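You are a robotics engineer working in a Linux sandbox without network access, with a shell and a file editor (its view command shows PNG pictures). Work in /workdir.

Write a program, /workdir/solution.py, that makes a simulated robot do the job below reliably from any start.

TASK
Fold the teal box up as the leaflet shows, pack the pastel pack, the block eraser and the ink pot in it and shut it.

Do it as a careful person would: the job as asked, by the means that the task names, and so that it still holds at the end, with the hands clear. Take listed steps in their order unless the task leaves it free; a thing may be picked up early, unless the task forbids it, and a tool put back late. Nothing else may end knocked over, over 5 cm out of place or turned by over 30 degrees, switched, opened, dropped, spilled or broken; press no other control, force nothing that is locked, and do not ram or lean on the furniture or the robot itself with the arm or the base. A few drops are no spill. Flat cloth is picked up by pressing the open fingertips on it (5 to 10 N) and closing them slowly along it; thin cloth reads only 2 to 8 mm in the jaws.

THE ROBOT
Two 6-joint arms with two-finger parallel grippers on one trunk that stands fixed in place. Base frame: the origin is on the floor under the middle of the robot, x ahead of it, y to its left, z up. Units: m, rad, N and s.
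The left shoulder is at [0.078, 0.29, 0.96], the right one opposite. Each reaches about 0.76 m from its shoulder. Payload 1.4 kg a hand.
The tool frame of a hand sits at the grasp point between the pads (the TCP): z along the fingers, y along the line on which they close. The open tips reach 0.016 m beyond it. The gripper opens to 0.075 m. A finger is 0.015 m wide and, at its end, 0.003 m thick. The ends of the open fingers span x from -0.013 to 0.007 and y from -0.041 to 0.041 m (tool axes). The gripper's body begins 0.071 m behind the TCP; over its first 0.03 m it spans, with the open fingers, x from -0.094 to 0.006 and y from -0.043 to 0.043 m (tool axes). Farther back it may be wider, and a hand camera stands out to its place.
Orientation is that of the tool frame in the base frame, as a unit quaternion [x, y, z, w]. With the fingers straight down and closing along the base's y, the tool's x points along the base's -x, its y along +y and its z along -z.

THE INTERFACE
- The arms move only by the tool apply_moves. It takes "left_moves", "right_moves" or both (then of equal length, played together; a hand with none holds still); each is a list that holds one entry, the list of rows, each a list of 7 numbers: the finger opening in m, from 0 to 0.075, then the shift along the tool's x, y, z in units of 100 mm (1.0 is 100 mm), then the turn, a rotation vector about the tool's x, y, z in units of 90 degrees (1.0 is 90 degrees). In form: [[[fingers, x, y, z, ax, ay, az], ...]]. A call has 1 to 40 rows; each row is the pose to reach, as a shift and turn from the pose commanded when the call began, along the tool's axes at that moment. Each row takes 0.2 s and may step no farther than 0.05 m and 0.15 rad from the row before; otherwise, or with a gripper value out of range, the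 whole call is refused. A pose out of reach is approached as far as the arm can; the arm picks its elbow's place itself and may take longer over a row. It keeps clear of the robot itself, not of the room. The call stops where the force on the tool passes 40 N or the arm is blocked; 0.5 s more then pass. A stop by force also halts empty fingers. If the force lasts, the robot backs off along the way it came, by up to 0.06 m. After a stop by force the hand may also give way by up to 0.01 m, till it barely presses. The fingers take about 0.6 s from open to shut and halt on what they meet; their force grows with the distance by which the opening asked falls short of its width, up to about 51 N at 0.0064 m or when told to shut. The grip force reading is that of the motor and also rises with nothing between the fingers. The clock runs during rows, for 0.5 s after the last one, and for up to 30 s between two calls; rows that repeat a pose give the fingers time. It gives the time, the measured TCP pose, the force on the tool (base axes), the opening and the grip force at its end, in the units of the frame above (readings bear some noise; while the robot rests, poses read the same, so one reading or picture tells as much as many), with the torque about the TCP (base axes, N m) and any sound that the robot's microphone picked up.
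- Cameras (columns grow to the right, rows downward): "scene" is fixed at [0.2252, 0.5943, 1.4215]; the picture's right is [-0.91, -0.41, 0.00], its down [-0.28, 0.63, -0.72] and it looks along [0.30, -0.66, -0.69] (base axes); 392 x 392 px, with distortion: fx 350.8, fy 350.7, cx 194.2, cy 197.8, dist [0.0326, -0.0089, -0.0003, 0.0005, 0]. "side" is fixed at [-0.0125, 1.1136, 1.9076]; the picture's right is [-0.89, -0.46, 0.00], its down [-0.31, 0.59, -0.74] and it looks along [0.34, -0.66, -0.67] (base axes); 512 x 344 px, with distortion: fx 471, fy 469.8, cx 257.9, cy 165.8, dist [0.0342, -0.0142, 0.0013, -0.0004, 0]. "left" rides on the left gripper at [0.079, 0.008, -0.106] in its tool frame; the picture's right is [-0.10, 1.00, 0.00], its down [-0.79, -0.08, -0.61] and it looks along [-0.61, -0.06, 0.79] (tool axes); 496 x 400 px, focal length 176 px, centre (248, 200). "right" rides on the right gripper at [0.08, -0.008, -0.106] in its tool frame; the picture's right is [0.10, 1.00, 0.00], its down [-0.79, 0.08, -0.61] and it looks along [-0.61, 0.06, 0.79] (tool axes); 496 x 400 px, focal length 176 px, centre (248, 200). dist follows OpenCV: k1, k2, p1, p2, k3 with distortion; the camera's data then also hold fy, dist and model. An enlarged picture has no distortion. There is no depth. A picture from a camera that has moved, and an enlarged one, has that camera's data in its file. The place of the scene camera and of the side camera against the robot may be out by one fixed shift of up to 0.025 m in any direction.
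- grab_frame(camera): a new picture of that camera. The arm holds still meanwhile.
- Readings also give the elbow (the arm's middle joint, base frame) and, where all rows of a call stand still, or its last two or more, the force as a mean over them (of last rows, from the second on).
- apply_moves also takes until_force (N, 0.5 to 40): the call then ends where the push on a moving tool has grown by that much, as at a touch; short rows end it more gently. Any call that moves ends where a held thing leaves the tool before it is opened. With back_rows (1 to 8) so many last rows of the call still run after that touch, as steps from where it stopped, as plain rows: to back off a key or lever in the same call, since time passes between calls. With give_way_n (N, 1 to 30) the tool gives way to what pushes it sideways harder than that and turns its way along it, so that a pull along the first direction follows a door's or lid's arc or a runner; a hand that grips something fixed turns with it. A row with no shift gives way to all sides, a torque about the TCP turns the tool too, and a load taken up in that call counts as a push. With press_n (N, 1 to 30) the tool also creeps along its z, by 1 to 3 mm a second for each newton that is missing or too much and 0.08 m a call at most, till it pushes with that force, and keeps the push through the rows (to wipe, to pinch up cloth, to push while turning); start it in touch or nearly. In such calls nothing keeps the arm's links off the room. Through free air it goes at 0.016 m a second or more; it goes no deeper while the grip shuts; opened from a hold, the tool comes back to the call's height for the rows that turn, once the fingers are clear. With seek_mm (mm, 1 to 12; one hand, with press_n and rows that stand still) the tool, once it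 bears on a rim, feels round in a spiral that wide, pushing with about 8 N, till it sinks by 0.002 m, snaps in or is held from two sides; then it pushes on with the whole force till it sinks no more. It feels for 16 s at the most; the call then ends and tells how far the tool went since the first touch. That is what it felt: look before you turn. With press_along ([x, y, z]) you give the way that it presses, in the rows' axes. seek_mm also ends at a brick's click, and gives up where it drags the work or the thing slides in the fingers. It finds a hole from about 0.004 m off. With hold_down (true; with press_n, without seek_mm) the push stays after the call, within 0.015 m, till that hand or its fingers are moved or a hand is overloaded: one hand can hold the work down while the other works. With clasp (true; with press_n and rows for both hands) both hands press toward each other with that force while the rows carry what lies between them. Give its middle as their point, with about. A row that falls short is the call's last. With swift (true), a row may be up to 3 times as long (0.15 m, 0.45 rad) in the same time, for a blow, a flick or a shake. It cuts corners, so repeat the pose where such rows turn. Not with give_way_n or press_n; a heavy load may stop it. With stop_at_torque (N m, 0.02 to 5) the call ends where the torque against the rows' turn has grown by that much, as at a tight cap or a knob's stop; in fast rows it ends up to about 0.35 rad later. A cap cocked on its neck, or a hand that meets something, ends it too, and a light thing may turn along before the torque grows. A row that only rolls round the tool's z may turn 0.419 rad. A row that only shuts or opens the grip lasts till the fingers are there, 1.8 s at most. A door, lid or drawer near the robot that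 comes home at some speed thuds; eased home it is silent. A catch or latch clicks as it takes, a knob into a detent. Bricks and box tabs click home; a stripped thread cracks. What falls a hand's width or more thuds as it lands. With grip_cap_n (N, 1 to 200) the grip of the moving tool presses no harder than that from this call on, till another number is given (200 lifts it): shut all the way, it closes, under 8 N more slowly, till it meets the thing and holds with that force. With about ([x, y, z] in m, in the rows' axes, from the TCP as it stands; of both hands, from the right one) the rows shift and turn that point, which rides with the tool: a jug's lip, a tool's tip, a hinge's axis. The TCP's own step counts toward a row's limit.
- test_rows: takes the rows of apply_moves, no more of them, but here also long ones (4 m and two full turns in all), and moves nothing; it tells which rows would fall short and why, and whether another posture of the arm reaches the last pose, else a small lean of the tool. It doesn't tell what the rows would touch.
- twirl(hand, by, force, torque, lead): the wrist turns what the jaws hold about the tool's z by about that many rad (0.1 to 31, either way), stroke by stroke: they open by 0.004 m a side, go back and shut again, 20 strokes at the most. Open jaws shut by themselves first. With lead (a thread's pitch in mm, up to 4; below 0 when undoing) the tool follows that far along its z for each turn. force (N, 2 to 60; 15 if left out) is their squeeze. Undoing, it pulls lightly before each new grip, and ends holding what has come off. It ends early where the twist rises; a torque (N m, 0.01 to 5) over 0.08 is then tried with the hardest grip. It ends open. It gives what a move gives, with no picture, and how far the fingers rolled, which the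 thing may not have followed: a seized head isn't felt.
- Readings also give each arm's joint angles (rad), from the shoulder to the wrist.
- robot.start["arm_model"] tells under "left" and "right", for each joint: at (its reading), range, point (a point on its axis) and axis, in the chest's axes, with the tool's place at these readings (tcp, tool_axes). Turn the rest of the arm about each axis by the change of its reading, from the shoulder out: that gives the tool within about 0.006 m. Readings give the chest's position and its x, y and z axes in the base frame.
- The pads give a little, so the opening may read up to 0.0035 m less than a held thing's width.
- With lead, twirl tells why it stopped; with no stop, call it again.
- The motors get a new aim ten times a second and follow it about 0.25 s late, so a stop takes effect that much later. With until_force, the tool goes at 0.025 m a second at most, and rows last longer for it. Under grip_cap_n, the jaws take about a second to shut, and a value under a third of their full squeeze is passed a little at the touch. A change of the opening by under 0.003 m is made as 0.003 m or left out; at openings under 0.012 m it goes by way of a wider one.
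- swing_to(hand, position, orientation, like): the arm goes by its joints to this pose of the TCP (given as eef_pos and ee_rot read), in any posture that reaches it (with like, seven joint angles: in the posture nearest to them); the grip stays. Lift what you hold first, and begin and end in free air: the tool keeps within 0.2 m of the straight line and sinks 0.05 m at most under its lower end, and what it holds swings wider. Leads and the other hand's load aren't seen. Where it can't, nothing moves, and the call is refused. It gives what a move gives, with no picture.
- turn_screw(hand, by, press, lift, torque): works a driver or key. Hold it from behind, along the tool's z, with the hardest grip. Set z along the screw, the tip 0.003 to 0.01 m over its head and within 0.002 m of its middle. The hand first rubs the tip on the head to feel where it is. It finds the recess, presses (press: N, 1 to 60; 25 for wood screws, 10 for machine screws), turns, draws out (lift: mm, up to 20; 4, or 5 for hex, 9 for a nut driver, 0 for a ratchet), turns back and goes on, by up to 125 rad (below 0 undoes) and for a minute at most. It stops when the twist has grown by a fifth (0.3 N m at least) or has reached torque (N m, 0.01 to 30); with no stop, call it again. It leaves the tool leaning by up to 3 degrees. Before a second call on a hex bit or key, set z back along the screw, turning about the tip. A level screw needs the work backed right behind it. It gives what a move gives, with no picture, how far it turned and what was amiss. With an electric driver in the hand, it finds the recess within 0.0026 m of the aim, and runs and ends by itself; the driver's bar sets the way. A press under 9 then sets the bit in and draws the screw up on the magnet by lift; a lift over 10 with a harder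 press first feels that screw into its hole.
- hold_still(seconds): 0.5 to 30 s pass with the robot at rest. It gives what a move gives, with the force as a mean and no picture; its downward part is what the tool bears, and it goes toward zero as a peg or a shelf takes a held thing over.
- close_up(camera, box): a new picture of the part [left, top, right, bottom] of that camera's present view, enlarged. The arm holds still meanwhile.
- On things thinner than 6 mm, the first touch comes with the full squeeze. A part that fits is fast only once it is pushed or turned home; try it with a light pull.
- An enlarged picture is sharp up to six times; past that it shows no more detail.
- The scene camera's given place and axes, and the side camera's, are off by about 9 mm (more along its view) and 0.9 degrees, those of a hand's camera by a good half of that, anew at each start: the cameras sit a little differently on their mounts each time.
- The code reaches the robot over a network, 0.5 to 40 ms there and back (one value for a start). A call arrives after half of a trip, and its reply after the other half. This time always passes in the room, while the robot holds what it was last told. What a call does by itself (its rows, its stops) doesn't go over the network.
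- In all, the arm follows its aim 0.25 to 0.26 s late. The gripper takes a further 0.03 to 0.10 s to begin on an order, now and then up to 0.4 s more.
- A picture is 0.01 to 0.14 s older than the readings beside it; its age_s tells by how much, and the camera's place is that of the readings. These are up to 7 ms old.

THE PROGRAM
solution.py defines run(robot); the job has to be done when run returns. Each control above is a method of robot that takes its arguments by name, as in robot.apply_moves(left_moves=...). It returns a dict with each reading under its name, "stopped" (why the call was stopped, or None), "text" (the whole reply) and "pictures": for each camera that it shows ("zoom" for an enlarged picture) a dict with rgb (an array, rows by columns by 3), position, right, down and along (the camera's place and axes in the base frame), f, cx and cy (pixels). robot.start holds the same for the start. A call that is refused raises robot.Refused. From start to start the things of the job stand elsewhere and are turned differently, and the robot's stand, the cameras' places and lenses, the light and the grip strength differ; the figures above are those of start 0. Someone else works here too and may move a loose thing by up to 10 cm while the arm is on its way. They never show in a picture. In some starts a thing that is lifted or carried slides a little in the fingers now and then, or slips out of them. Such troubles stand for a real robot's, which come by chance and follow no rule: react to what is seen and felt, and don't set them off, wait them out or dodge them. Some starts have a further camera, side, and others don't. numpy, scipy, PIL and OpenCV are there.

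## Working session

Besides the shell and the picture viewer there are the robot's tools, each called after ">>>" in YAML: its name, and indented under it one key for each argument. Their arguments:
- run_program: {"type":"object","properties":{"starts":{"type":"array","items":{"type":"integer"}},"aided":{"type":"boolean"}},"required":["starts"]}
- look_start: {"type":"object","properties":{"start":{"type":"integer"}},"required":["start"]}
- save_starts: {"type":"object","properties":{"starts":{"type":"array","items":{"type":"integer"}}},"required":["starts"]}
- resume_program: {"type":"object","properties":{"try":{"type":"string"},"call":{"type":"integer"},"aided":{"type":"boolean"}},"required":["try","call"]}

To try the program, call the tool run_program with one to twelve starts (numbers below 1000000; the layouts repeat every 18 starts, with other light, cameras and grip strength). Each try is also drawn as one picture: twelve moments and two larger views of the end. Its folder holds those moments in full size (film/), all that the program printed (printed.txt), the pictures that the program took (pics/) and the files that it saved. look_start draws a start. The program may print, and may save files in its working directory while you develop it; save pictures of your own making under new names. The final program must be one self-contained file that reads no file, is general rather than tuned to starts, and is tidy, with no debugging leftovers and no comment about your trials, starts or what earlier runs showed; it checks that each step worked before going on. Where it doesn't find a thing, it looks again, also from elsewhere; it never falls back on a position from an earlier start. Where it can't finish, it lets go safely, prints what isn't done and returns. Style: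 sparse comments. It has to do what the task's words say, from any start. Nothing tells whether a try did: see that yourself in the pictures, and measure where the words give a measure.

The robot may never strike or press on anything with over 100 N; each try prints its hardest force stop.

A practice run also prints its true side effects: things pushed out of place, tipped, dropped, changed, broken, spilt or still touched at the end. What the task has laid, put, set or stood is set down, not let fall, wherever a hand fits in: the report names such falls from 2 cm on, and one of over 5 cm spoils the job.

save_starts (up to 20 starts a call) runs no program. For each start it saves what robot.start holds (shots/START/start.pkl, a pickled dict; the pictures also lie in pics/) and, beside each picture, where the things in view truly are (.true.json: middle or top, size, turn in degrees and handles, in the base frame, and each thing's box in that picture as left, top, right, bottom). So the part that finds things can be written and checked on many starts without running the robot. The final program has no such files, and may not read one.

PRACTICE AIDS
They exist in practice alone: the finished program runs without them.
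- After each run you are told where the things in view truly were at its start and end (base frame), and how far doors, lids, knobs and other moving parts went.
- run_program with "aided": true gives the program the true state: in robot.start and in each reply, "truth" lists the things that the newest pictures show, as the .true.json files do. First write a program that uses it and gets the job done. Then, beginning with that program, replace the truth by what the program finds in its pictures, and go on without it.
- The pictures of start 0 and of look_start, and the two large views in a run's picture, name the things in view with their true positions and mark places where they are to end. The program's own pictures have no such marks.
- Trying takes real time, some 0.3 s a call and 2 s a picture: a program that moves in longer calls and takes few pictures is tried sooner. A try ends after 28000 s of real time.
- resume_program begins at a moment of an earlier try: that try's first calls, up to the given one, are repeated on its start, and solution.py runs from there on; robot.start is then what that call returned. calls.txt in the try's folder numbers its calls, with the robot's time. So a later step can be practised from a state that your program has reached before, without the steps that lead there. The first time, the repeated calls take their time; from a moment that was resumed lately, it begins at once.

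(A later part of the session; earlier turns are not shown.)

```bash
cd /workdir && cat src/d_cell.py src/h_dev.py
```

```text
# ---------------------------------------------------------------- the work cell

LASTING = np.radians(vec(1.5, 2.5, 2.5, 3, 3, 3))
LOCAL = np.radians(vec(0.3, 0.5, 0.6, 1, 0.8, 0.8))
MAP_CORNER, MAP_STEP, MAP_SIZE = vec(0.1, -0.45), 0.005, (160, 210)


class Cell:
    """Both arms and the box, with a running estimate of the box's place and of the arms' reading errors."""

    def __init__(self, robot):
        self.robot, self.blank = robot, Blank()
        self.angles, self.leeway, self.unsure, self.deepest = {}, {}, {}, {}
        self.clicks = self.setbacks = 0
        # State: box x, y, z, yaw; then each arm's lasting and local joint errors.
        self.state = np.r_[0.4, 0.1, 0.74, 0, np.zeros(24)]
        self.doubt = np.diag(np.r_[0.05, 0.05, 0.005, 0.1, LASTING, LOCAL, LASTING, LOCAL] ** 2)
        self.hands = {s: Hand(self, name.strip(), robot.start) for s, name in SIDES.items()}
        self.things = [Thing('pastel pack', (0.045, 0.075, 0.017), 'yellow', (0, -0.046)),
                       Thing('block eraser', (0.028, 0.05, 0.016), 'pink', (0.03, 0.026)),
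                       Thing('ink pot', (0.032, 0.032, 0.031), 'red', (-0.017, 0.054), cap=(0.0105, 0.0185))]

    def call(self, control, **arguments):
        reply = getattr(self.robot, control)(**arguments)
        for hand in self.hands.values():
            if hand.name + '_eef_pos' in reply:
                hand.read(reply)
        self.clicks += ''.join(re.findall('heard:.*', reply['text'])).count('click')
        note(self, control, reply)  #D
        return reply

    def box(self, state=None):
        state = self.state if state is None else state
        return frame(turn(UP, np.degrees(state[3])), state[:3])

    def errors(self, hand):
        first = 4 if hand.side > 0 else 16
        return np.arange(first, first + 6), np.arange(first + 6, first + 12)

    def offset(self, hand):
        return self.state[np.array(self.errors(hand))].sum(0)

    def unsettle(self, distance, degrees):
        """The box may have moved by about this much."""
        self.doubt[[0, 1, 3], [0, 1, 3]] += vec(distance, distance, np.radians(degrees)) ** 2

    def anchor(self, hand, q):
        """Swings a hand to these joint angles, which also makes the commanded pose known."""
        p, R, _ = hand.chain.forward(q)
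        self.call('swing_to', hand=hand.name, position=p.tolist(),
                  orientation=Rotation.from_matrix(R).as_quat().tolist(), like=np.insert(q, 2, 0).tolist())
        hand.resume()
        hand.sent, hand.told, hand.adrift = frame(R, p), q, False

    def height(self):
        return max(self.blank.cloud(self.angles)[:, 2].max(), 0.06)

    def play(self, ways, **options):
        """Leads the hands through their stops, together."""
        before = {hand: dict(vars(hand)) for hand in ways}
        commands = {hand: [] for hand in ways}
        try:
            for stops in itertools.zip_longest(*ways.values(), fillvalue={}):
                count = max(hand.rows_for(stop) for hand, stop in zip(ways, stops))
                for hand, stop in zip(ways, stops):
                    commands[hand] += hand.expand(stop, count)
        except Trouble:
            for hand in ways:
                vars(hand).update(before[hand])
            raise
        while any(commands.values()):
            splits = np.max([hand.strides(c) for hand, c in commands.items()], 0)
            for hand, c in commands.items():
                commands[hand] = [np.r_[(a + (b - a) * (i + 1) / n)[:6], b[6]]
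                                  for a, b, n in zip([np.r_[hand.told, 0]] + c, c, splits) for i in range(n)]
            moves = {hand.name + '_moves': hand.rows(c[:40]) for hand, c in commands.items()}
            reply, options = self.call('apply_moves', **moves, **options), {}
            slip = re.search(r'stopped in row (\d+).*held thing left', reply['text'])
            commands = {hand: c[int(slip[1]) - 1 if slip else 40:] for hand, c in commands.items()}
            if slip:
                # Card that plays between loose fingers stops the call, and both arms then lose their lead.
                count = max(map(len, commands.values()))
                for hand in self.hands.values():
                    hand.sent, hand.told, hand.adrift = hand.tool, hand.q, True
                    commands.setdefault(hand, [hand.command(hand.gap, hand.bias, hand.push)] * count)
            elif reply['stopped'] or 'out of reach' in reply['text']:
                for hand in self.hands.values():
                    hand.resume()
                    hand.adrift = True
                raise Trouble('a move was cut short')

    def picture(self, camera):
        return View(self.call('grab_frame', camera=camera)['pictures'][camera])

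    def camera(self, hand, x=None):
        """From the box's frame to the hand camera's; x holds a box place and joint errors."""
        x = np.r_[self.state[:4], self.offset(hand)] if x is None else x
        p, R, _ = hand.chain.forward(hand.q + x[4:10])
        return np.linalg.inv(frame(R, p) @ hand.mount) @ self.box(x)

    def calibrate(self, hand, view):
        """Shifts the camera's mount so that the open fingertips lie where they show."""
        tips = np.array([[0.006, s * 0.0396, TIP] for s in SIDES])

        def shown(shift):
            return view.pixel(apply(np.linalg.inv(hand.mount), tips - shift)).ravel()

        seen, shift = [view.fingertip(guess) for guess in shown(ZERO).reshape(2, 2)], ZERO
        if any(tip is None for tip in seen):
            return False
        for _ in range(3):
            J = np.array([shown(shift + d) - shown(shift) for d in np.eye(3) * 1e-4]).T / 1e-4
            shift = shift + np.linalg.lstsq(J, np.ravel(seen) - shown(shift), rcond=None)[0]
        if norm(shift) > 0.02:
            return False
        hand.mount = frame(np.eye(3), shift) @ hand.mount
        return True

    def match(self, hand, view, x, doubt, angles, free, reaches, hidden=()):
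        """Fits box place, joint errors (x) and the free hinges (name: doubt) to the edges in a view."""
        start = np.r_[self.state[:4], self.offset(hand), [angles.get(k, 0) for k in free]]
        x, skip = np.r_[x, start[10:]], self.blank.branch(hidden)
        prior = np.diag(np.r_[np.zeros(10), [d ** -2.0 for d in free.values()]])
        prior[:10, :10] = np.linalg.inv(doubt)
        probes = np.diag(np.r_[np.full(10, 1e-5), np.full(len(free), 1e-2)])

        def model(x):
            return self.camera(hand, x), {**angles, **dict(zip(free, x[10:]))}

        def misses(x):
            T, folds = model(x)
            P = np.einsum('nij,nj->ni', (T @ self.blank.stack(folds))[owner, :3], local)
            return ((view.pixel(P) - goal) * way).sum(1)

        for reach in reaches:
            owner, local, P, across = self.blank.outline(*model(x), view.focal)
            at, way, off, usable, found = view.edges(P, across, reach)
            usable, found = usable & ~skip[owner], found & ~skip[owner]
            owner, local, way = owner[found], np.c_[local[found], np.ones(found.sum())], way[found]
            goal, blur = at[found] + off[found, None] * way, max(0.7, reach / 4)
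            for _ in range(3):
                miss = misses(x)
                J = np.array([(misses(x + d) - miss) / d.sum() for d in probes]).T
                weight = 0.3 / (blur * (1 + (miss / blur) ** 2)) ** 2
                information = J.T @ (J * weight[:, None]) + prior
                x = x - np.linalg.solve(information, J.T @ (weight * miss) + prior @ (x - start))
        hits = int((abs(misses(x)) < 1.5).sum())
        return dict(x=x[:10], angles=model(x)[1], doubt=np.linalg.inv(information), free=list(free), hits=hits,
                    share=hits / max(usable.sum(), 1))

    def agreement(self, hand, view, x, angles):
        _, _, P, across = self.blank.outline(self.camera(hand, x), angles, view.focal)
        _, _, off, usable, found = view.edges(P, across, 3)
        return (found * np.exp(-(off / 2) ** 2) - 0.35 * usable).sum()

    def fit(self, hand, view, wide=False):
        """The best reading of a view, with the unsure hinges anywhere between their bounds."""
        lasting, local = self.errors(hand)
        posture = np.r_[hand.q * [1, 1, 1, 1, 1, 0.5], hand.push / 15]
        kept = np.exp(-0.02 - norm(posture - hand.looked_from) / 0.8)
        self.state[local] *= kept
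        self.doubt[local] *= kept
        self.doubt[:, local] *= kept
        self.doubt[local, local] += (1 - kept ** 2) * LOCAL ** 2
        hand.looked_from = posture
        pick = np.eye(28)[np.r_[0:4, lasting]] + np.r_[np.zeros((4, 28)), np.eye(28)[local]]
        doubt, ranges = pick @ self.doubt @ pick.T, self.unsure
        angles = {**self.angles, **{k: np.clip(self.angles.get(k, 0), *r) for k, r in ranges.items()}}
        folded = {k: d for k, d in self.leeway.items() if k not in ranges}
        best = self.match(hand, view, pick @ self.state, doubt, angles, folded, (12, 8, 5, 3), ranges)
        step, yaws = (0.025, (0, 0.12, -0.12, 0.25, -0.25)) if wide else (0.01, (0,))
        for yaw, way in itertools.product(yaws, (ZERO, U, -U, V, -V)):
            if best['share'] > 0.85 and best['hits'] > 100:
                break
            x = pick @ self.state + np.r_[step * way, yaw, np.zeros(6)]
            other = self.match(hand, view, x, doubt, angles, folded, (24, 14, 8, 5, 3), ranges)
            best = max(best, other, key=lambda f: f['hits'])
        for name, (low, high) in list(ranges.items()) * min(len(ranges), 2):
            best['angles'][name] = max(np.linspace(low, high, int((high - low) / 3) + 2), key=lambda a: (
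                self.agreement(hand, view, best['x'], {**best['angles'], name: a}) - 0.03 * abs(a - angles[name])))
        if ranges:
            best = self.match(hand, view, best['x'], doubt, best['angles'],
                              {**folded, **dict.fromkeys(ranges, 8)}, (5, 3, 3))
        return dict(best, pick=pick, before=doubt)

    def accept(self, fit):
        pick, before = fit['pick'], fit['before']
        gain = self.doubt @ pick.T @ np.linalg.inv(before)
        self.state = self.state + gain @ (fit['x'] - pick @ self.state)
        self.doubt = self.doubt - gain @ (before - fit['doubt'][:10, :10]) @ gain.T
        self.doubt = (self.doubt + self.doubt.T) / 2
        self.angles, self.unsure = fit['angles'], {}
        self.leeway.update(zip(fit['free'], np.hypot(np.diag(fit['doubt'])[10:] ** 0.5, 1.5).clip(2, 8)))

    def expect(self, name, angle, low, high):
        """A hinge is about to move; the next look reads it anew."""
        self.angles[name], self.unsure[name] = angle, (low, high)

    def look(self, hand):
        view = self.picture(hand.name)
        seen(self, hand, view)  #D
        fit = self.fit(hand, view)
        if fit['share'] < 0.7:
            doubt = self.doubt.copy()
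            self.unsettle(0.03, 10)
            moved = self.fit(hand, view, wide=True)
            fit, self.doubt = (moved, self.doubt) if moved['hits'] > 1.15 * fit['hits'] else (fit, doubt)
        report(self, hand, view, fit)  #D
        if fit['hits'] < 40 or fit['share'] < 0.52:
            raise Trouble('the box is not seen where it should be')
        self.accept(fit)
        return view

    def search(self, hand, view):
        """Seeks the box all over the table."""
        T = self.camera(hand) @ np.linalg.inv(self.box())
        votes = np.pad(np.where(view.teal > 0.3, 1, -1) * ~view.blocked, 1)
        places = lattice(np.arange(0.2, 0.65, 0.015), np.arange(-0.2, 0.4, 0.015), [self.state[2]])
        points, guesses = self.blank.surface(self.angles), []
        for yaw in range(-180, 180, 6):
            at = view.pixel(apply(T, places)[:, None] + points @ (T[:3, :3] @ turn(UP, yaw)).T)
            col, row = np.clip(at + 1.5, 0, np.array(votes.shape[::-1]) - 1).astype(int).T
            score = votes[row, col].sum(0)
            guesses.append((score.max(), *places[score.argmax(), :2], yaw))
        best, fits, before = max(guesses), [], self.state[:4].copy()
        reverse = max(g for g in guesses if abs(wrap(g[3] - best[3])) > 120)
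        self.unsettle(0.05, 8)
        for x, y, yaw in (*before[:2], np.degrees(before[3])), best[1:], reverse[1:]:
            self.state[[0, 1, 3]] = x, y, np.radians(yaw)
            fits.append((self.fit(hand, view), self.state[:4].copy()))
        fit, place = max(fits, key=lambda f: f[0]['hits'])
        good = fit['hits'] > 90 and fit['share'] > 0.65
        self.state[:4] = place if good else before
        if good:
            self.accept(fit)
        report(self, hand, view, fit)  #D
        return good

    def spot(self, hand, view, thing):
        """Whether a view shows the thing; its pose is noted then, in the box's frame once it lies within."""
        match, pose = thing.seek(view, self.camera(hand) @ np.linalg.inv(self.box()), self.state[2])
        spotted(self, hand, view, thing, match, pose)  #D
        if match < 0.48:
            return False
        held = np.linalg.inv(self.box()) @ pose
        thing.packed = (abs(apply(held, thing.body) - 0.007 * U) < (0.057, 0.096, 1)).all()
        thing.pose = held if thing.packed else pose
        return True

    def lies(self, thing):
        """Its pose in the box's frame."""
        return thing.pose if thing.packed else np.linalg.inv(self.box()) @ thing.pose

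    def chart(self, views):
        """Maps the table's front edge and each place's distance from the big things round the flat blank."""
        places = lattice(*map(range, MAP_SIZE), [0]) * MAP_STEP + np.r_[MAP_CORNER, self.state[2]]
        places, wood = apply(np.linalg.inv(self.box()), places).reshape(*MAP_SIZE, 3), 0
        for hand, view in views.items():
            at = view.pixel(apply(self.camera(hand), places)).astype('f4')
            wood = wood | cv2.remap(view.colour['wood'].astype('u1'), at, None, cv2.INTER_NEAREST)
        wood = cv2.morphologyEx(wood, cv2.MORPH_OPEN, np.ones((3, 3)))
        card = np.any([inside(places[..., :2], polygon) for polygon in self.blank.polygon.values()], 0)
        free = wood | cv2.dilate(card.astype('u1'), np.ones((5, 5)))
        lane = abs(np.arange(MAP_SIZE[1]) * MAP_STEP + MAP_CORNER[1] - 0.11) < 0.25
        starts = wood.argmax(0)[lane & wood.any(0) & (wood.argmax(0) == free.argmax(0))]
        row = int(np.mean(np.percentile(starts, (15, 70)))) if len(starts) else 30
        free[:row + 5] = 1
        taken = cv2.morphologyEx(1 - free, cv2.MORPH_OPEN, np.ones((13, 13)))
        self.distance = np.subtract(*(cv2.distanceTransform(a, cv2.DIST_L2, 5) for a in (1 - taken, taken))) * MAP_STEP
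        # The table's front face passes for a strip of its top.
        self.edge = MAP_CORNER[0] + row * MAP_STEP + 0.01

    def room(self, points, tall=0):
        """How far each of these base places is from other things; from the big ones by tall less."""
        room = map_coordinates(self.distance, ((points[..., :2] - MAP_CORNER) / MAP_STEP).T, order=1).T - tall
        for thing in self.things:
            if thing.pose is not None and not thing.packed:
                beyond = abs(apply(np.linalg.inv(thing.pose), points)) - thing.size / 2
                room = np.minimum(room, beyond[..., :2].max(-1))
        return room
import pickle, time
np.set_printoptions(precision=3, suppress=True, linewidth=200)
class D: n = 0; ang = {}; said = {}; things = {}; box = None; t = 0; keep = True; verbose = False; trial = lambda part: {'side': (10, 11), 'wing': (15, 12), 'flap': (0, 18)}[part]
def log(*a):
    with open('log.txt', 'a') as f: print(*a, file=f)
NAMES = {'front wall': 'front', 'wall top': 'top', 'inner wall': 'inner', 'back wall': 'back', 'lid flap': 'flap', 'left lid wing': 'left wing', 'right lid wing': 'right wing'}
def short(k): return ''.join(w[0] for w in k.split()).upper() if ' ' in k else k
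def ints(x): return ','.join('%d' % round(v) for v in x)
def mm(x): return ints(np.array(x) * 1e3)
KNOWN = ('t:', 'left_', 'right_', 'chest', 'left joints', 'right joints', 'truth', 'stops so')
def note(cell, control, r):
    D.n += control != 'start'; D.t = r.get('t', D.t)
    for t in r.get('truth', []):
        n = t['name']; D.things[n] = t
        if n == 'teal box': D.box = t
        elif 'now' in t: D.ang[NAMES.get(n[9:], n[9:])] = t['now']
    if control in ('apply_moves', 'hold_still', 'swing_to'):
        for l in r['text'].split('\n'):
            if l.strip() and not l.startswith(KNOWN): log('   >>', D.n, l[:220])
def changes():
    out = []
    if D.box:
        b = (*D.box['centre'][:2], wrap(D.box['yaw'] + 90), D.box['tilt'])
        o = D.said.get('box')
        if o is None or (abs(np.subtract(b, o)) > [0.0015, 0.0015, 0.5, 0.5]).any(): out.append('box %.3f %.3f %.0f t%.0f' % b); D.said['box'] = b
    for k, a in D.ang.items():
        if abs(a - D.said.get(k, 0)) > 1: out.append('%s %.0f' % (short(k), a)); D.said[k] = a
    return ' '.join(out)
def say(tag, *hands):
    log(D.n, tag, ' '.join('%s@%s e%s f%s g%.0f' % (h.name[0], mm(h.at), mm(h.at - h.goal[0]), ints(h.feel()), h.opening * 1e3) for h in hands), '|', changes())
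def seen(cell, hand, view):
    if D.keep: pickle.dump(dict(state=snapshot(cell), hand=hand.side, rgb=view.rgb, f=view.focal, c=view.centre, truth=dict(D.ang)), open('look_%03d.pkl' % D.n, 'wb'))
def overlay(cell, hand, view, fit, k=2):
    im = cv2.resize(view.rgb[..., ::-1].copy(), None, fx=k, fy=k, interpolation=cv2.INTER_CUBIC)
    _, _, P, W = cell.blank.outline(cell.camera(hand, fit['x']), fit['angles'], view.focal); u, n, off, usable, found = view.edges(P, W, 3)
    for p, a, b, o in zip(u, usable, found, off):
        if abs(p).max() < 2000: cv2.circle(im, tuple(np.round(((p + 0.5) * k - 0.5) * 16).astype(int).tolist()), 20, (0, 255, 255) if b and abs(o) < 1.5 else (0, 0, 255) if a else (255, 0, 255), -1, cv2.LINE_AA, 4)
    return im
def report(cell, hand, view, fit, *more):
    cv2.imwrite('fit_%03d.jpg' % D.n, overlay(cell, hand, view, fit))
    bad = ['%s %.0f(%.0f)' % (short(k), a, D.ang.get(k, np.nan)) for k, a in fit['angles'].items() if not abs(a - D.ang.get(k, -99)) < 2.5]
    log(D.n, 'look', hand.name[0], fit['hits'], '%.2f' % fit['share'], *bad, *more, '|', changes())
def truly(thing):
    t = D.things.get(thing.name)
    if not t or not D.box: return None
    a = D.box['yaw'] + 90
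    return np.r_[(turn(UP, -a) @ (np.array(t['centre']) - D.box['centre']))[:2], t['yaw'] - a, t['centre'][2] - 0.74, t.get('tilt', 0)]
def spotted(cell, hand, view, thing, match, pose):
    out = ''
    if pose is not None:
        T = np.linalg.inv(cell.box()) @ pose; t = truly(thing)
        out = mm(T[:2, 3]) + ',%.0f' % bearing(*T[:2, 0])
        if t is not None: out += ' err %s,%.0f' % (mm(T[:2, 3] - t[:2]), wrap(bearing(*T[:2, 0]) - t[2], 90 if thing.name == 'ink pot' else 180)) + (' TILT %.0f' % t[4] if t[4] > 3 else '')
    if D.keep: pickle.dump(dict(state=snapshot(cell), hand=hand.side, rgb=view.rgb, f=view.focal, c=view.centre, truth=truly(thing), name=thing.name), open('spot_%03d.pkl' % D.n, 'wb'))
    log(D.n, 'spot', hand.name[0], thing.name.split()[1], '%.2f' % match, out)
def snapshot(cell):
    return dict(cell={k: v for k, v in vars(cell).items() if k not in ('robot', 'hands', 'blank', 'things')}, things=[(t.pose, t.packed) for t in cell.things], hands={s: {k: v for k, v in vars(h).items() if k != 'cell'} | {'chain': vars(h.chain)} for s, h in cell.hands.items()}, D=dict(n=D.n, ang=D.ang))
def mark(cell, tag):
    pickle.dump(snapshot(cell), open('state_%s.pkl' % tag, 'wb')); log('MARK', tag, D.n, 't%.0f' % D.t, {short(k): round(v) for k, v in D.ang.items() if abs(v) > 1})
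def restore(cls, robot, d):
    cell = cls(type('R', (), dict(start=pickle.load(open('/workdir/shots/0/start.pkl', 'rb'))))); vars(cell).update(d['cell']); cell.robot, cell.hands = robot, {}
    for t, p in zip(cell.things, d.get('things', [])): t.pose, t.packed = p
    for s, v in d['hands'].items():
        h = cell.hands[s] = Hand.__new__(Hand); vars(h).update(v); h.cell = cell; h.chain = Chain.__new__(Chain); vars(h.chain).update(v['chain'])
    for h in cell.hands.values(): h.looked_from = np.resize(np.r_[h.looked_from, ZERO], 9)
    D.n = d['D']['n']; D.ang = dict(d['D']['ang'])
    return cell
def load(cls, robot, *paths):
    ds = [pickle.load(open('/workdir/runs/' + p, 'rb')) for p in paths]
    ds = [d.get('state', d) for d in ds]
    d = min(ds, key=lambda d: norm(d['hands'][1]['tool'][:3, 3] - robot.start['left_eef_pos']) + norm(d['hands'][-1]['tool'][:3, 3] - robot.start['right_eef_pos']))
    cell = restore(cls, robot, d); note(cell, 'start', robot.start); return cell
def guarded(main):
    def run(robot):
        try: main(robot)
        except Trouble as e: log('TROUBLE', e, D.n, changes())
        except Exception:
            import traceback; log(traceback.format_exc()[-900:])
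    return run
```

```bash
cd /workdir && sed -n 1,420p src/e_job.py
```

```text
# ---------------------------------------------------------------- the job

ROLL = ['front', 'top', 'inner']
# The middle of the crease, the panel's width, and how far to bend it so that it stays about upright.
PANELS = dict(side=(0, 0.1015, 0.0435, 131), wing=(0.162, 0.097, 0.0345, 150))


def first(plans):
    for plan in plans:
        return plan
    raise Trouble('no hand reaches')


def outward(step, low, high):
    return sorted(range(low, high + 1, step), key=abs)


class Hinge:
    """Places round a crease, by angle from the flat panel and radius."""

    def __init__(self, pivot, axis, out):
        self.pivot, self.axis, self.out = pivot, axis, out

    def radial(self, angle):
        return turn(self.axis, angle) @ self.out

    def at(self, angle, radius):
        return self.pivot + radius * self.radial(angle)

    def polar(self, p):
        arm = p - self.pivot
        return wrap(bearing(arm @ self.out, arm @ self.radial(90)) - 90) + 90, norm(np.cross(arm, self.axis))


class Job(Cell):

    def begin(self):
        views = {hand: View(self.robot.start['pictures'][hand.name]) for hand in self.hands.values()}
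        for hand, view in views.items():
            self.calibrate(hand, view)
        left, right = views
        if not self.search(left, views[left]):
            raise Trouble('the blank was not found')
        self.accept(self.fit(right, views[right]))
        self.chart(views)
        for hand, thing in itertools.product(views, self.things):
            self.spot(hand, views[hand], thing)
        for hand in views:
            self.anchor(hand, hand.parked())

    def let_go(self):
        for hand in sorted(self.hands.values(), key=lambda hand: norm(hand.push)):
            if hand.adrift:
                self.anchor(hand, hand.q)
            if norm(hand.aim - hand.parked()) > 0.3:
                self.withdraw(hand, max(hand.opening, 0.012), 0.03)
                hand.park()

    def survey(self):
        """Finds the box anew from high above."""
        self.let_go()
        for name in self.leeway.keys() - self.unsure.keys():
            self.expect(name, self.angle(name), max(0, self.angle(name) - 25), self.angle(name) + 10)
        for s, x, y in (1, 0.3, 0.15), (-1, 0.32, -0.05), (1, 0.4, 0.2):
            hand = self.hands[s]
            hand.go(dict(q=hand.overhead(x, y), gap=0.075))
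            found = self.search(hand, self.picture(hand.name))
            hand.park()
            if found:
                return
        raise Trouble('the box was not found')

    def achieve(self, what, done, step, tries=8):
        """Repeats a step until the box shows that it worked."""
        self.setbacks = 0
        for _ in range(tries):
            if done():
                return
            try:
                step()
            except Trouble as trouble:
                say('!! %s: %s' % (what, trouble))  #D
                self.setbacks += 1
                self.survey()
        if not done():
            raise Trouble('could not ' + what)

    def angle(self, name):
        return self.angles.get(name, 0)

    @property
    def ahead(self):
        """1 where the lid points away from the robot, else -1."""
        return 1 if np.cos(self.state[3]) > 0 else -1

    @property
    def middle(self):
        """Where along a side to work: at its middle, unless that is too near the robot."""
        return self.ahead * np.clip(0.31 - self.state[0], 0, 0.035)

    def facing(self, pitch=0, yaw=0):
        """Fingers down and square to the box, then rolled by yaw and tipped away from the robot by pitch."""
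        return turn(V, -pitch * self.ahead) @ turn(UP, yaw + 90 * (1 - self.ahead)) @ DOWN

    def hold(self, hand, spot, away, push, yaw=0, pitches=outward(5, -15, 45)):
        """Presses the box down at a spot with shut fingertips, leaning out of the other hand's way."""
        if norm(hand.push - push) < 1 and norm(hand.at - spot) < 0.015:
            return
        self.hands[-hand.side].park()
        hand.finger = 0
        options = (turn(np.cross(UP, away), 22) @ self.facing(pitch, yaw) for pitch in pitches)
        R = first(R for R in options if hand.reaches([(spot + 0.025 * UP, R), (spot, R)], margin=0.2))
        hand.go(*hand.route(spot + 0.025 * UP, R, 0))
        hand.settle(0.003)
        self.look(hand)
        hand.go(dict(p=spot, R=R, pace=0.012), dict(push=push * UP), dict(push=push))
        say('hold', hand)  #D
        if norm(hand.at - spot) > 0.02:
            raise Trouble('the box gave way under the hand')

    def pry(self, hand, hinge, thrust=11.5):
        """Bears on a flat panel's edge and lifts it by friction, a few degrees at a time."""
        (angle, edge), force = hinge.polar(hand.at), 3
        to = angle
        for _ in range(9):
            to, before, e = max(to, angle + 11), angle, hinge.radial(angle + 3)
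            hand.go(dict(p=hinge.at(to, edge), push=force * np.cross(hinge.axis, e) - thrust * e, rows=3))
            angle, radius = hinge.polar(hand.at)
            D.trace.append('%.0f/%.0f/%.0f' % (angle, (radius - edge) * 1e3, D.ang.get(D.name, 0)))  #D
            if abs(radius - edge) > 0.005 or angle > 40:
                return
            force += 1.2 * (angle < before + 4)

    def sweep(self, hand, hinge, radius, course, force):
        """Leads a fingertip round a hinge through these angles, against a panel's face."""
        for to in course:
            for _ in range(4):
                bias, start = hand.catch_up(), hinge.polar(hand.goal[0])[0]
                hand.go(*(dict(p=hinge.at(a, radius), bias=bias, push=force * np.cross(hinge.axis, hinge.radial(a)))
                          for a in np.linspace(start, to, int(abs(to - start) / 4) + 2)[1:]))
                if hinge.polar(hand.at)[0] > to - (2 if to == course[-1] else 7):
                    break

    def fold_up(self, s, part):
        """Lifts a flat side or wing by its edge; once it stands off the table, gets under it and bends it well over."""
        name, out = SIDES[s] + part, s * V
        worker, holder = self.hands[s * self.ahead], self.hands[-s * self.ahead]
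        (u, v, width, last), now = PANELS[part], self.angle(name)
        u = u or self.middle
        hinge, radius = Hinge(vec(u, s * v, HALF), s * U, out), width - 0.0105
        if name in self.deepest and now > 60:
            last = min(self.deepest[name] + 6 + max(0, 0.6 * last - now), last + 18)
        self.hold(holder, vec(u, -s * 0.045, 2 * HALF), -out, 5 * out - 22 * UP)
        worker.finger = worker.side
        places = [hinge.at(*place) for place in ((0, 0.06), (45, 0.085), (150, 0.035), (90, 0.06))]
        options = (turn(hinge.axis, -10 if now < 7 else -20) @ self.facing(pitch) for pitch in outward(3, -15, 48))
        R = first(R for R in options if worker.reaches([(p, R) for p in places], 0.04, 0.2))
        log('lift', name, 'pitch %.0f' % np.degrees(np.arcsin(R[0, 2])))  #D
        if now < 7:
            edge = hinge.at(0, width) - HALF * UP
            worker.go(*worker.route(edge + 0.01 * out + 0.02 * UP, R, 0.04, worker.side))
            worker.settle()
            self.look(worker)
            self.expect(name, 12, 0, 110)
            worker.go(dict(p=edge + 0.008 * out, R=R, pace=0.01), dict(push=-5 * UP, rows=2),
                      dict(p=edge - 0.004 * out, pace=0.004), dict(push=-5 * UP - 11.5 * out, rows=3),
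                      dict(push=-11.5 * out))
            say('edge', worker); D.name, D.trace = name, []  #D
            self.pry(worker, hinge)
            log('pry', *D.trace)  #D
            worker.go(dict(push=ZERO), dict(EASE, p=edge + 0.007 * out + 0.055 * UP, pace=0.01))
        else:
            start = max(0, now - 35)
            self.expect(name, 0.58 * last, 0, 115)
            worker.go(*worker.route(hinge.at(0, width + 0.016) + 0.04 * UP, R, 0.04, worker.side),
                      dict(p=hinge.at(start, width + 0.013), push=-2 * UP * (start == 0), pace=0.015),
                      dict(p=hinge.at(start, radius + 0.003), pace=0.006), dict(push=-2.5 * out))
            self.sweep(worker, hinge, radius, [a for a in (35, 75, 110, last - 6, last) if a > start + 15], 2.5)
            say('over', worker)  #D
            self.deepest[name] = last
            self.call('hold_still', seconds=12)
            worker.go(EASE, dict(p=hinge.at(70, 0.06), pace=0.01))
        self.look(holder)

    def grasp(self, name, spot, along, flip, tilt, angles):
        """The pose of fingertips that reach along a panel to a spot on it, one on each face."""
        T = self.blank.frames({**self.angles, **angles})[name]
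        y, z = flip * T[:3, 2], T[:3, :3] @ along
        return apply(T, spot), np.c_[np.cross(y, z), y, z] @ turn(V, tilt)

    def straddle(self, hand, pose, gap, depth=0.035):
        """Brings the open fingers over a panel's edge. pose() gives their place from the newest estimate."""
        hand.go(*hand.route(*backed(pose(), depth), gap))
        hand.settle()
        self.look(hand)
        hand.go(*trail([backed(pose(), depth), pose()], pace=0.012))
        hand.settle()

    def withdraw(self, hand, gap=0.025, depth=0.04):
        hand.go(*hand.release(gap), dict(p=backed(hand.goal, depth)[0], pace=0.015), grip_cap_n=200)

    def carry(self, hand, name, spot, along, places):
        """Takes the box by a raised panel and moves it through places: x, y, height, yaw and roll, in the base frame."""
        def pose(flip, tilt):
            return self.grasp(name, spot, along, flip, tilt, {})

        def course(p, R):
            for x, y, height, yaw, roll in places:
                T = np.linalg.inv(self.box()) @ self.box(vec(x, y, self.state[2] + height, np.radians(yaw)))
                yield apply(T, p), T[:3, :3] @ turn(U, roll) @ R

        self.hands[-hand.side].park()
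        hand.finger = 0
        way = first((flip, tilt) for tilt in outward(6, -36, 24) for flip in SIDES if hand.reaches(
            [backed(pose(flip, tilt)), pose(flip, tilt), *course(*pose(flip, tilt))], margin=0.13))
        self.straddle(hand, lambda: pose(*way), 0.03)
        hand.go(dict(gap=0.003, grip=0, rows=4))
        if hand.opening < 0.001:
            raise Trouble(f'the {name} was missed')
        p, R, _ = hand.place(hand.q, 0)
        hand.go(*trail(course(p, R), pace=0.015))
        hand.settle()
        say('carried', hand)  #D
        T = self.box() @ frame(*hand.place(hand.q, 0)[1::-1]) @ np.linalg.inv(frame(R, p))
        self.state[[0, 1, 3]] = *T[:2, 3], np.radians(bearing(*T[:2, 0]))
        self.unsettle(0.005, 2)
        for hinge in self.leeway.keys() & {name, self.blank.parent[name]}:
            self.expect(hinge, self.angle(hinge), 55, 100)
        self.withdraw(hand)
        self.look(hand)

    def finger_room(self, s, part):
        u, v, width, _ = PANELS[part]
        return lattice(u + self.ahead * vec(-0.01, 0.015, 0.04), [s * (v + width + 0.022)], [0])

    def choose_place(self, x, y, yaw, front, wanted=None):
        """A place near this one where the box and the wanted points have room, and how much worse its present one is.
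        The table has to bear the box from front on."""
        cloud = self.blank.cloud(self.angles)[::5]
        cloud = cloud[cloud[:, 2] < 0.06]

        def cost(place):
            T = frame(turn(UP, place[2]), vec(*place[:2], 0))
            lack = max(0, 0.012 - self.room(apply(T, cloud)).min()) + max(0, self.edge - place[0] - front)
            lack += 0 if wanted is None else max(0, 0.012 - self.room(apply(T, wanted), 0.025).min())
            return abs(place - vec(x, y, yaw)) @ vec(1, 0.3, 0.0025) + 4 * (place[1] - y) ** 2 + 3 * lack

        best = min(lattice(x + np.arange(-5, 10) / 100, np.arange(2, 20) / 100, yaw + vec(0, -6, 6)), key=cost)
        return best, cost(vec(*self.state[:2], yaw + wrap(np.degrees(self.state[3]) - yaw))) - cost(best)

    def berth(self, x, y, front, wanted=None):
        """Slides the box by a side to where the next step goes well."""
        for _ in range(2):
            place, gain = self.choose_place(x + (0, 0.008, -0.01)[self.setbacks % 3], y, 87 * (1 - self.ahead), front, wanted)
            if gain < (0.012 if self.setbacks else 0.02):
                return
            log('berth', mm(place[:2]), place[2], 'gain %.3f' % gain)  #D
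            s = self.ahead if self.angle(SIDES[self.ahead] + 'side') > 60 else -self.ahead
            self.carry(self.hands[s * self.ahead], SIDES[s] + 'side', vec(self.middle, s * 0.127, 0), -s * V,
                       [(*place[:2], 0.002, place[2], 0)])

    def turn_round(self):
        """Lifts the box by a folded ear and swings its lid away from the robot, over the other things."""
        self.berth(0.43, 0.11, -0.03)
        if self.angle('right back ear') < 70:
            self.fold_ear(-1, 1)
            return
        (x, y, last), start = self.choose_place(0.335, 0.11, 0, -0.03)[0], np.degrees(self.state[3]) % 360
        swing = [(*(vec(0.378, y, 0.1) - turn(UP, yaw) @ (0.05 * U)), yaw, 10) for yaw in np.linspace(start, last, 10)]
        self.carry(self.hands[1], 'right back ear', vec(0.097, -0.124, 0), V,
                   [(*self.state[:2], 0.04, start, 10), (*self.state[:2], 0.1, start, 10), *swing,
                    (x, y, 0.04, last, 10), (x, y, 0.002, last, 0)])

    def fold_ear(self, s, e):
        """One stroke: takes an ear loosely between the fingers and rolls it in."""
        side, name = SIDES[s] + 'side', SIDES[s] + ('front ear' if e < 0 else 'back ear')
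        worker, now = self.hands[s * self.ahead], self.angle(name)
        self.hold(self.hands[-s * self.ahead], vec(-0.01, -s * 0.045, 2 * HALF), -s * V, -20 * UP)
        worker.finger = 0

        def pose(angle, slope, flip, tilt):
            depth = 0.126 - 0.004 * (angle - now) / 150
            spot = vec(e * (0.09 if flip * s * e < 0 else 0.097), s * depth, 0)
            return self.grasp(name, spot, -s * V, flip, tilt, {side: slope, name: angle})

        def start(course, way):
            return pose(now, self.angles[side], *way[1:])[0], pose(course[0], *way)[1]

        def plans():
            for last, tilt in itertools.product((150, 125, 100, 75, 55), (0, -12, 12)):
                for lead, flip in itertools.product((0, 20, 40), SIDES):
                    course, way = np.linspace(now + lead, last, 7), (80, flip, tilt)
                    poses = [backed(start(course, way)), start(course, way)] + [pose(a, *way) for a in course]
                    if last > now * 1.8 + 15 and worker.reaches(poses, margin=0.14):
                        yield course, way

        course, way = first(plans())
        log('plan', name, ints(course[[0, -1]]), way)  #D
        self.straddle(worker, lambda: start(course, way), 0.036)
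        self.expect(name, 0.57 * course[-1], 0, 120)
        self.expect(side, 79, 60, 95)
        self.unsettle(0.003, 2)
        worker.go(*trail([pose(course[0], *way)], gap=0.0045, rows=5), *trail((pose(a, *way) for a in course[1:]), pace=0.008))
        say('rolled', worker)  #D
        self.call('hold_still', seconds=8 if course[-1] > 140 else 1)
        back = np.linspace(course[-1], max(course[0], self.angles[name]), 4)[1:]
        worker.go(*trail((pose(a, *way) for a in back), pace=0.01))
        self.withdraw(worker, 0.02)
        self.look(worker)

    def rock(self, e):
        """Breaks the front (-1) or back (1) crease: tips the box by a side so that the table bends it."""
        name, hinge = 'front' if e < 0 else 'back', vec(e * 0.064, 0, 0)

        def pose(s, tilt, angle=0, slide=0):
            p, R = self.grasp(SIDES[s] + 'side', vec(-0.012, s * 0.121, 0), -s * V, -s, tilt, {})
            tip = turn(V, e * angle)
            return hinge + tip @ (p - hinge) + (slide * U + 0.003 * UP) * angle / 60, tip @ R

        def plans():
            leans = (8, 0) if e < 0 else (-30, -36)
            for last, slide, s, tilt in itertools.product((62, 54, 46), (0, 0.03, 0.06, 0.09), SIDES, leans):
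                hand, course = self.hands[s], np.linspace(0, last, 6)
                hand.finger = 0
                if hand.reaches([backed(pose(s, tilt))] + [pose(s, tilt, a, -e * slide) for a in course], margin=0.14):
                    yield hand, (s, tilt), course, -e * slide

        self.let_go()
        hand, way, course, slide = first(plans())
        log('plan rock', way, course[-1], slide)  #D
        self.straddle(hand, lambda: pose(*way), 0.03)
        hand.go(dict(gap=0.003, grip=0, rows=3))
        stops = trail((pose(*way, a, slide) for a in course), pace=0.01)
        self.expect(name, 0.45 * course[-1], 0, 60)
        self.unsettle(0.005, 2)
        hand.go(*stops[1:])
        say('rocked', hand)  #D
        self.call('hold_still', seconds=5)
        hand.go(*stops[-2::-1])
        self.withdraw(hand)
        self.look(hand)

    def clamp(self):
        """Holds the box by its right side, which then stands upright as a stop for the front wall."""
        hand, push = self.hands[-1], 2.5 * V - 15 * UP

        def pose(tilt):
            return self.grasp('right side', vec(0.012, -0.121, 0), V, 1, tilt, {'right side': 90})

        if norm(hand.push - push) > 1:
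            self.hands[1].park()
            hand.finger = 0
            tilt = first(t for t in (0, -10, -20) if hand.reaches([backed(pose(t)), pose(t)], margin=0.14))
            self.straddle(hand, lambda: pose(tilt), 0.045)
            hand.go(dict(gap=0.003, grip=0, rows=4), dict(push=push))
            self.angles['right side'], self.leeway['right side'] = 90, 6
            self.unsettle(0.003, 1)
            say('clamp', hand)  #D
            if norm(hand.at - hand.goal[0]) > 0.012 or hand.opening < 0.001:
                raise Trouble('the side was missed')

    def shove(self, hand, points, force, slack=0.004, **more):
        """Leads the working point along a path against a force, and leans harder while it trails."""
        path = np.array([hand.goal[0], *points])
        ways = np.diff(path, axis=0) / (norm(np.diff(path, axis=0))[:, None] + 1e-9)
        bias = hand.catch_up(gain=0.5)
        hand.go(*(dict(p=p, push=force * way, bias=bias, pace=0.008, **more) for p, way in zip(points, ways)))
        for _ in range(3):
            say('  shove', hand) if D.verbose else 0  #D
            if (path[-1] - hand.at) @ ways[-1] < slack:
                return True
            if norm(path[-1] - hand.at) > 0.022:
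                raise Trouble('the hand is held back')
            hand.go(dict(bias=hand.catch_up(), push=hand.push + ways[-1]))
        return (path[-1] - hand.at) @ ways[-1] < 2 * slack

    def rim(self, **angles):
        """Where a finger bears on the inner wall's outer face."""
        return apply(self.blank.frames({**self.angles, **angles})['inner'], vec(-0.146, 0.06, -HALF))

    def push_front(self, finger, gap):
        """Gets one finger of the left hand before the slanting front wall and pushes it upright."""
        hand, blade = self.hands[1], 0.004 * (finger > 0)
        self.clamp()
        out, hand.finger = turn(V, max(0, sum(map(self.angle, ROLL)) - 90)) @ -U, finger
        poses = [turn(V, lean) @ turn(U, -16) @ self.facing(0, -90) for lean in range(0, 25, 4)]
        R = first(R for R in poses if hand.reaches([(self.rim() + 0.018 * out, R)], gap))
        log('plan front', '%.0f' % np.degrees(np.arcsin(R[0, 2])))  #D
        hand.go(*hand.route(self.rim() + 0.018 * out + 0.03 * UP, R, gap, finger))
        hand.settle()
        self.look(hand)
        path = [self.rim(front=a) + blade * out for a in np.linspace(self.angle('front'), 90, 6)]
        self.expect('front', 50, 0, 95)
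        hand.go(dict(p=path[0] + 0.016 * out, R=R, pace=0.012), dict(p=path[0] + 0.006 * out, pace=0.006))
        self.shove(hand, path[1:3], 2.5, gap=0.07 if out[2] > 0.5 else gap)
        self.shove(hand, path[3:], 2.5, R=poses[0])
        return hand

    def raise_front(self):
        hand = self.push_front(-1, 0.06)
        self.call('hold_still', seconds=4)
        hand.go(dict(EASE, p=self.rim(front=55), pace=0.01), dict(p=self.rim(front=55) + 0.03 * UP, pace=0.01))
        self.look(hand)

    def roll_front(self):
        """Rolls the inner wall over the ears with the far finger and pinches it shut, low down so that it slides."""
        hand, done = self.push_front(1, 0), self.angle('top') + self.angle('inner')
        self.expect('top', 50, 0, 60)
        self.expect('inner', 55, 0, 68)
        for top, inner, force, gap in ((15, 10, 6, 0), (45, 8, 5, 0.04), (80, 8, 4, 0.065), (90, 22, 8, 0.06),
                                       (90, 45, 7, 0.036)):
            if top + inner > min(done, 130):
                self.shove(hand, [self.rim(front=90, top=top, inner=inner) - 0.003 * U], force, gap=gap)
                say('roll %d %d' % (top, inner), hand) if D.verbose else 0  #D
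        if hand.at[2] > 0.034:
            raise Trouble('the inner wall does not go down')
        hand.go(dict(EASE, p=vec(-0.041, 0.06, 0.012), gap=0.028, pace=0.004, push=-2 * UP))
        for _ in range(3):
            say('low', hand)  #D
            hand.go(dict(EASE, p=vec(-0.047, 0.06, 0.007), gap=0.02, grip=None, pace=0.004),
```

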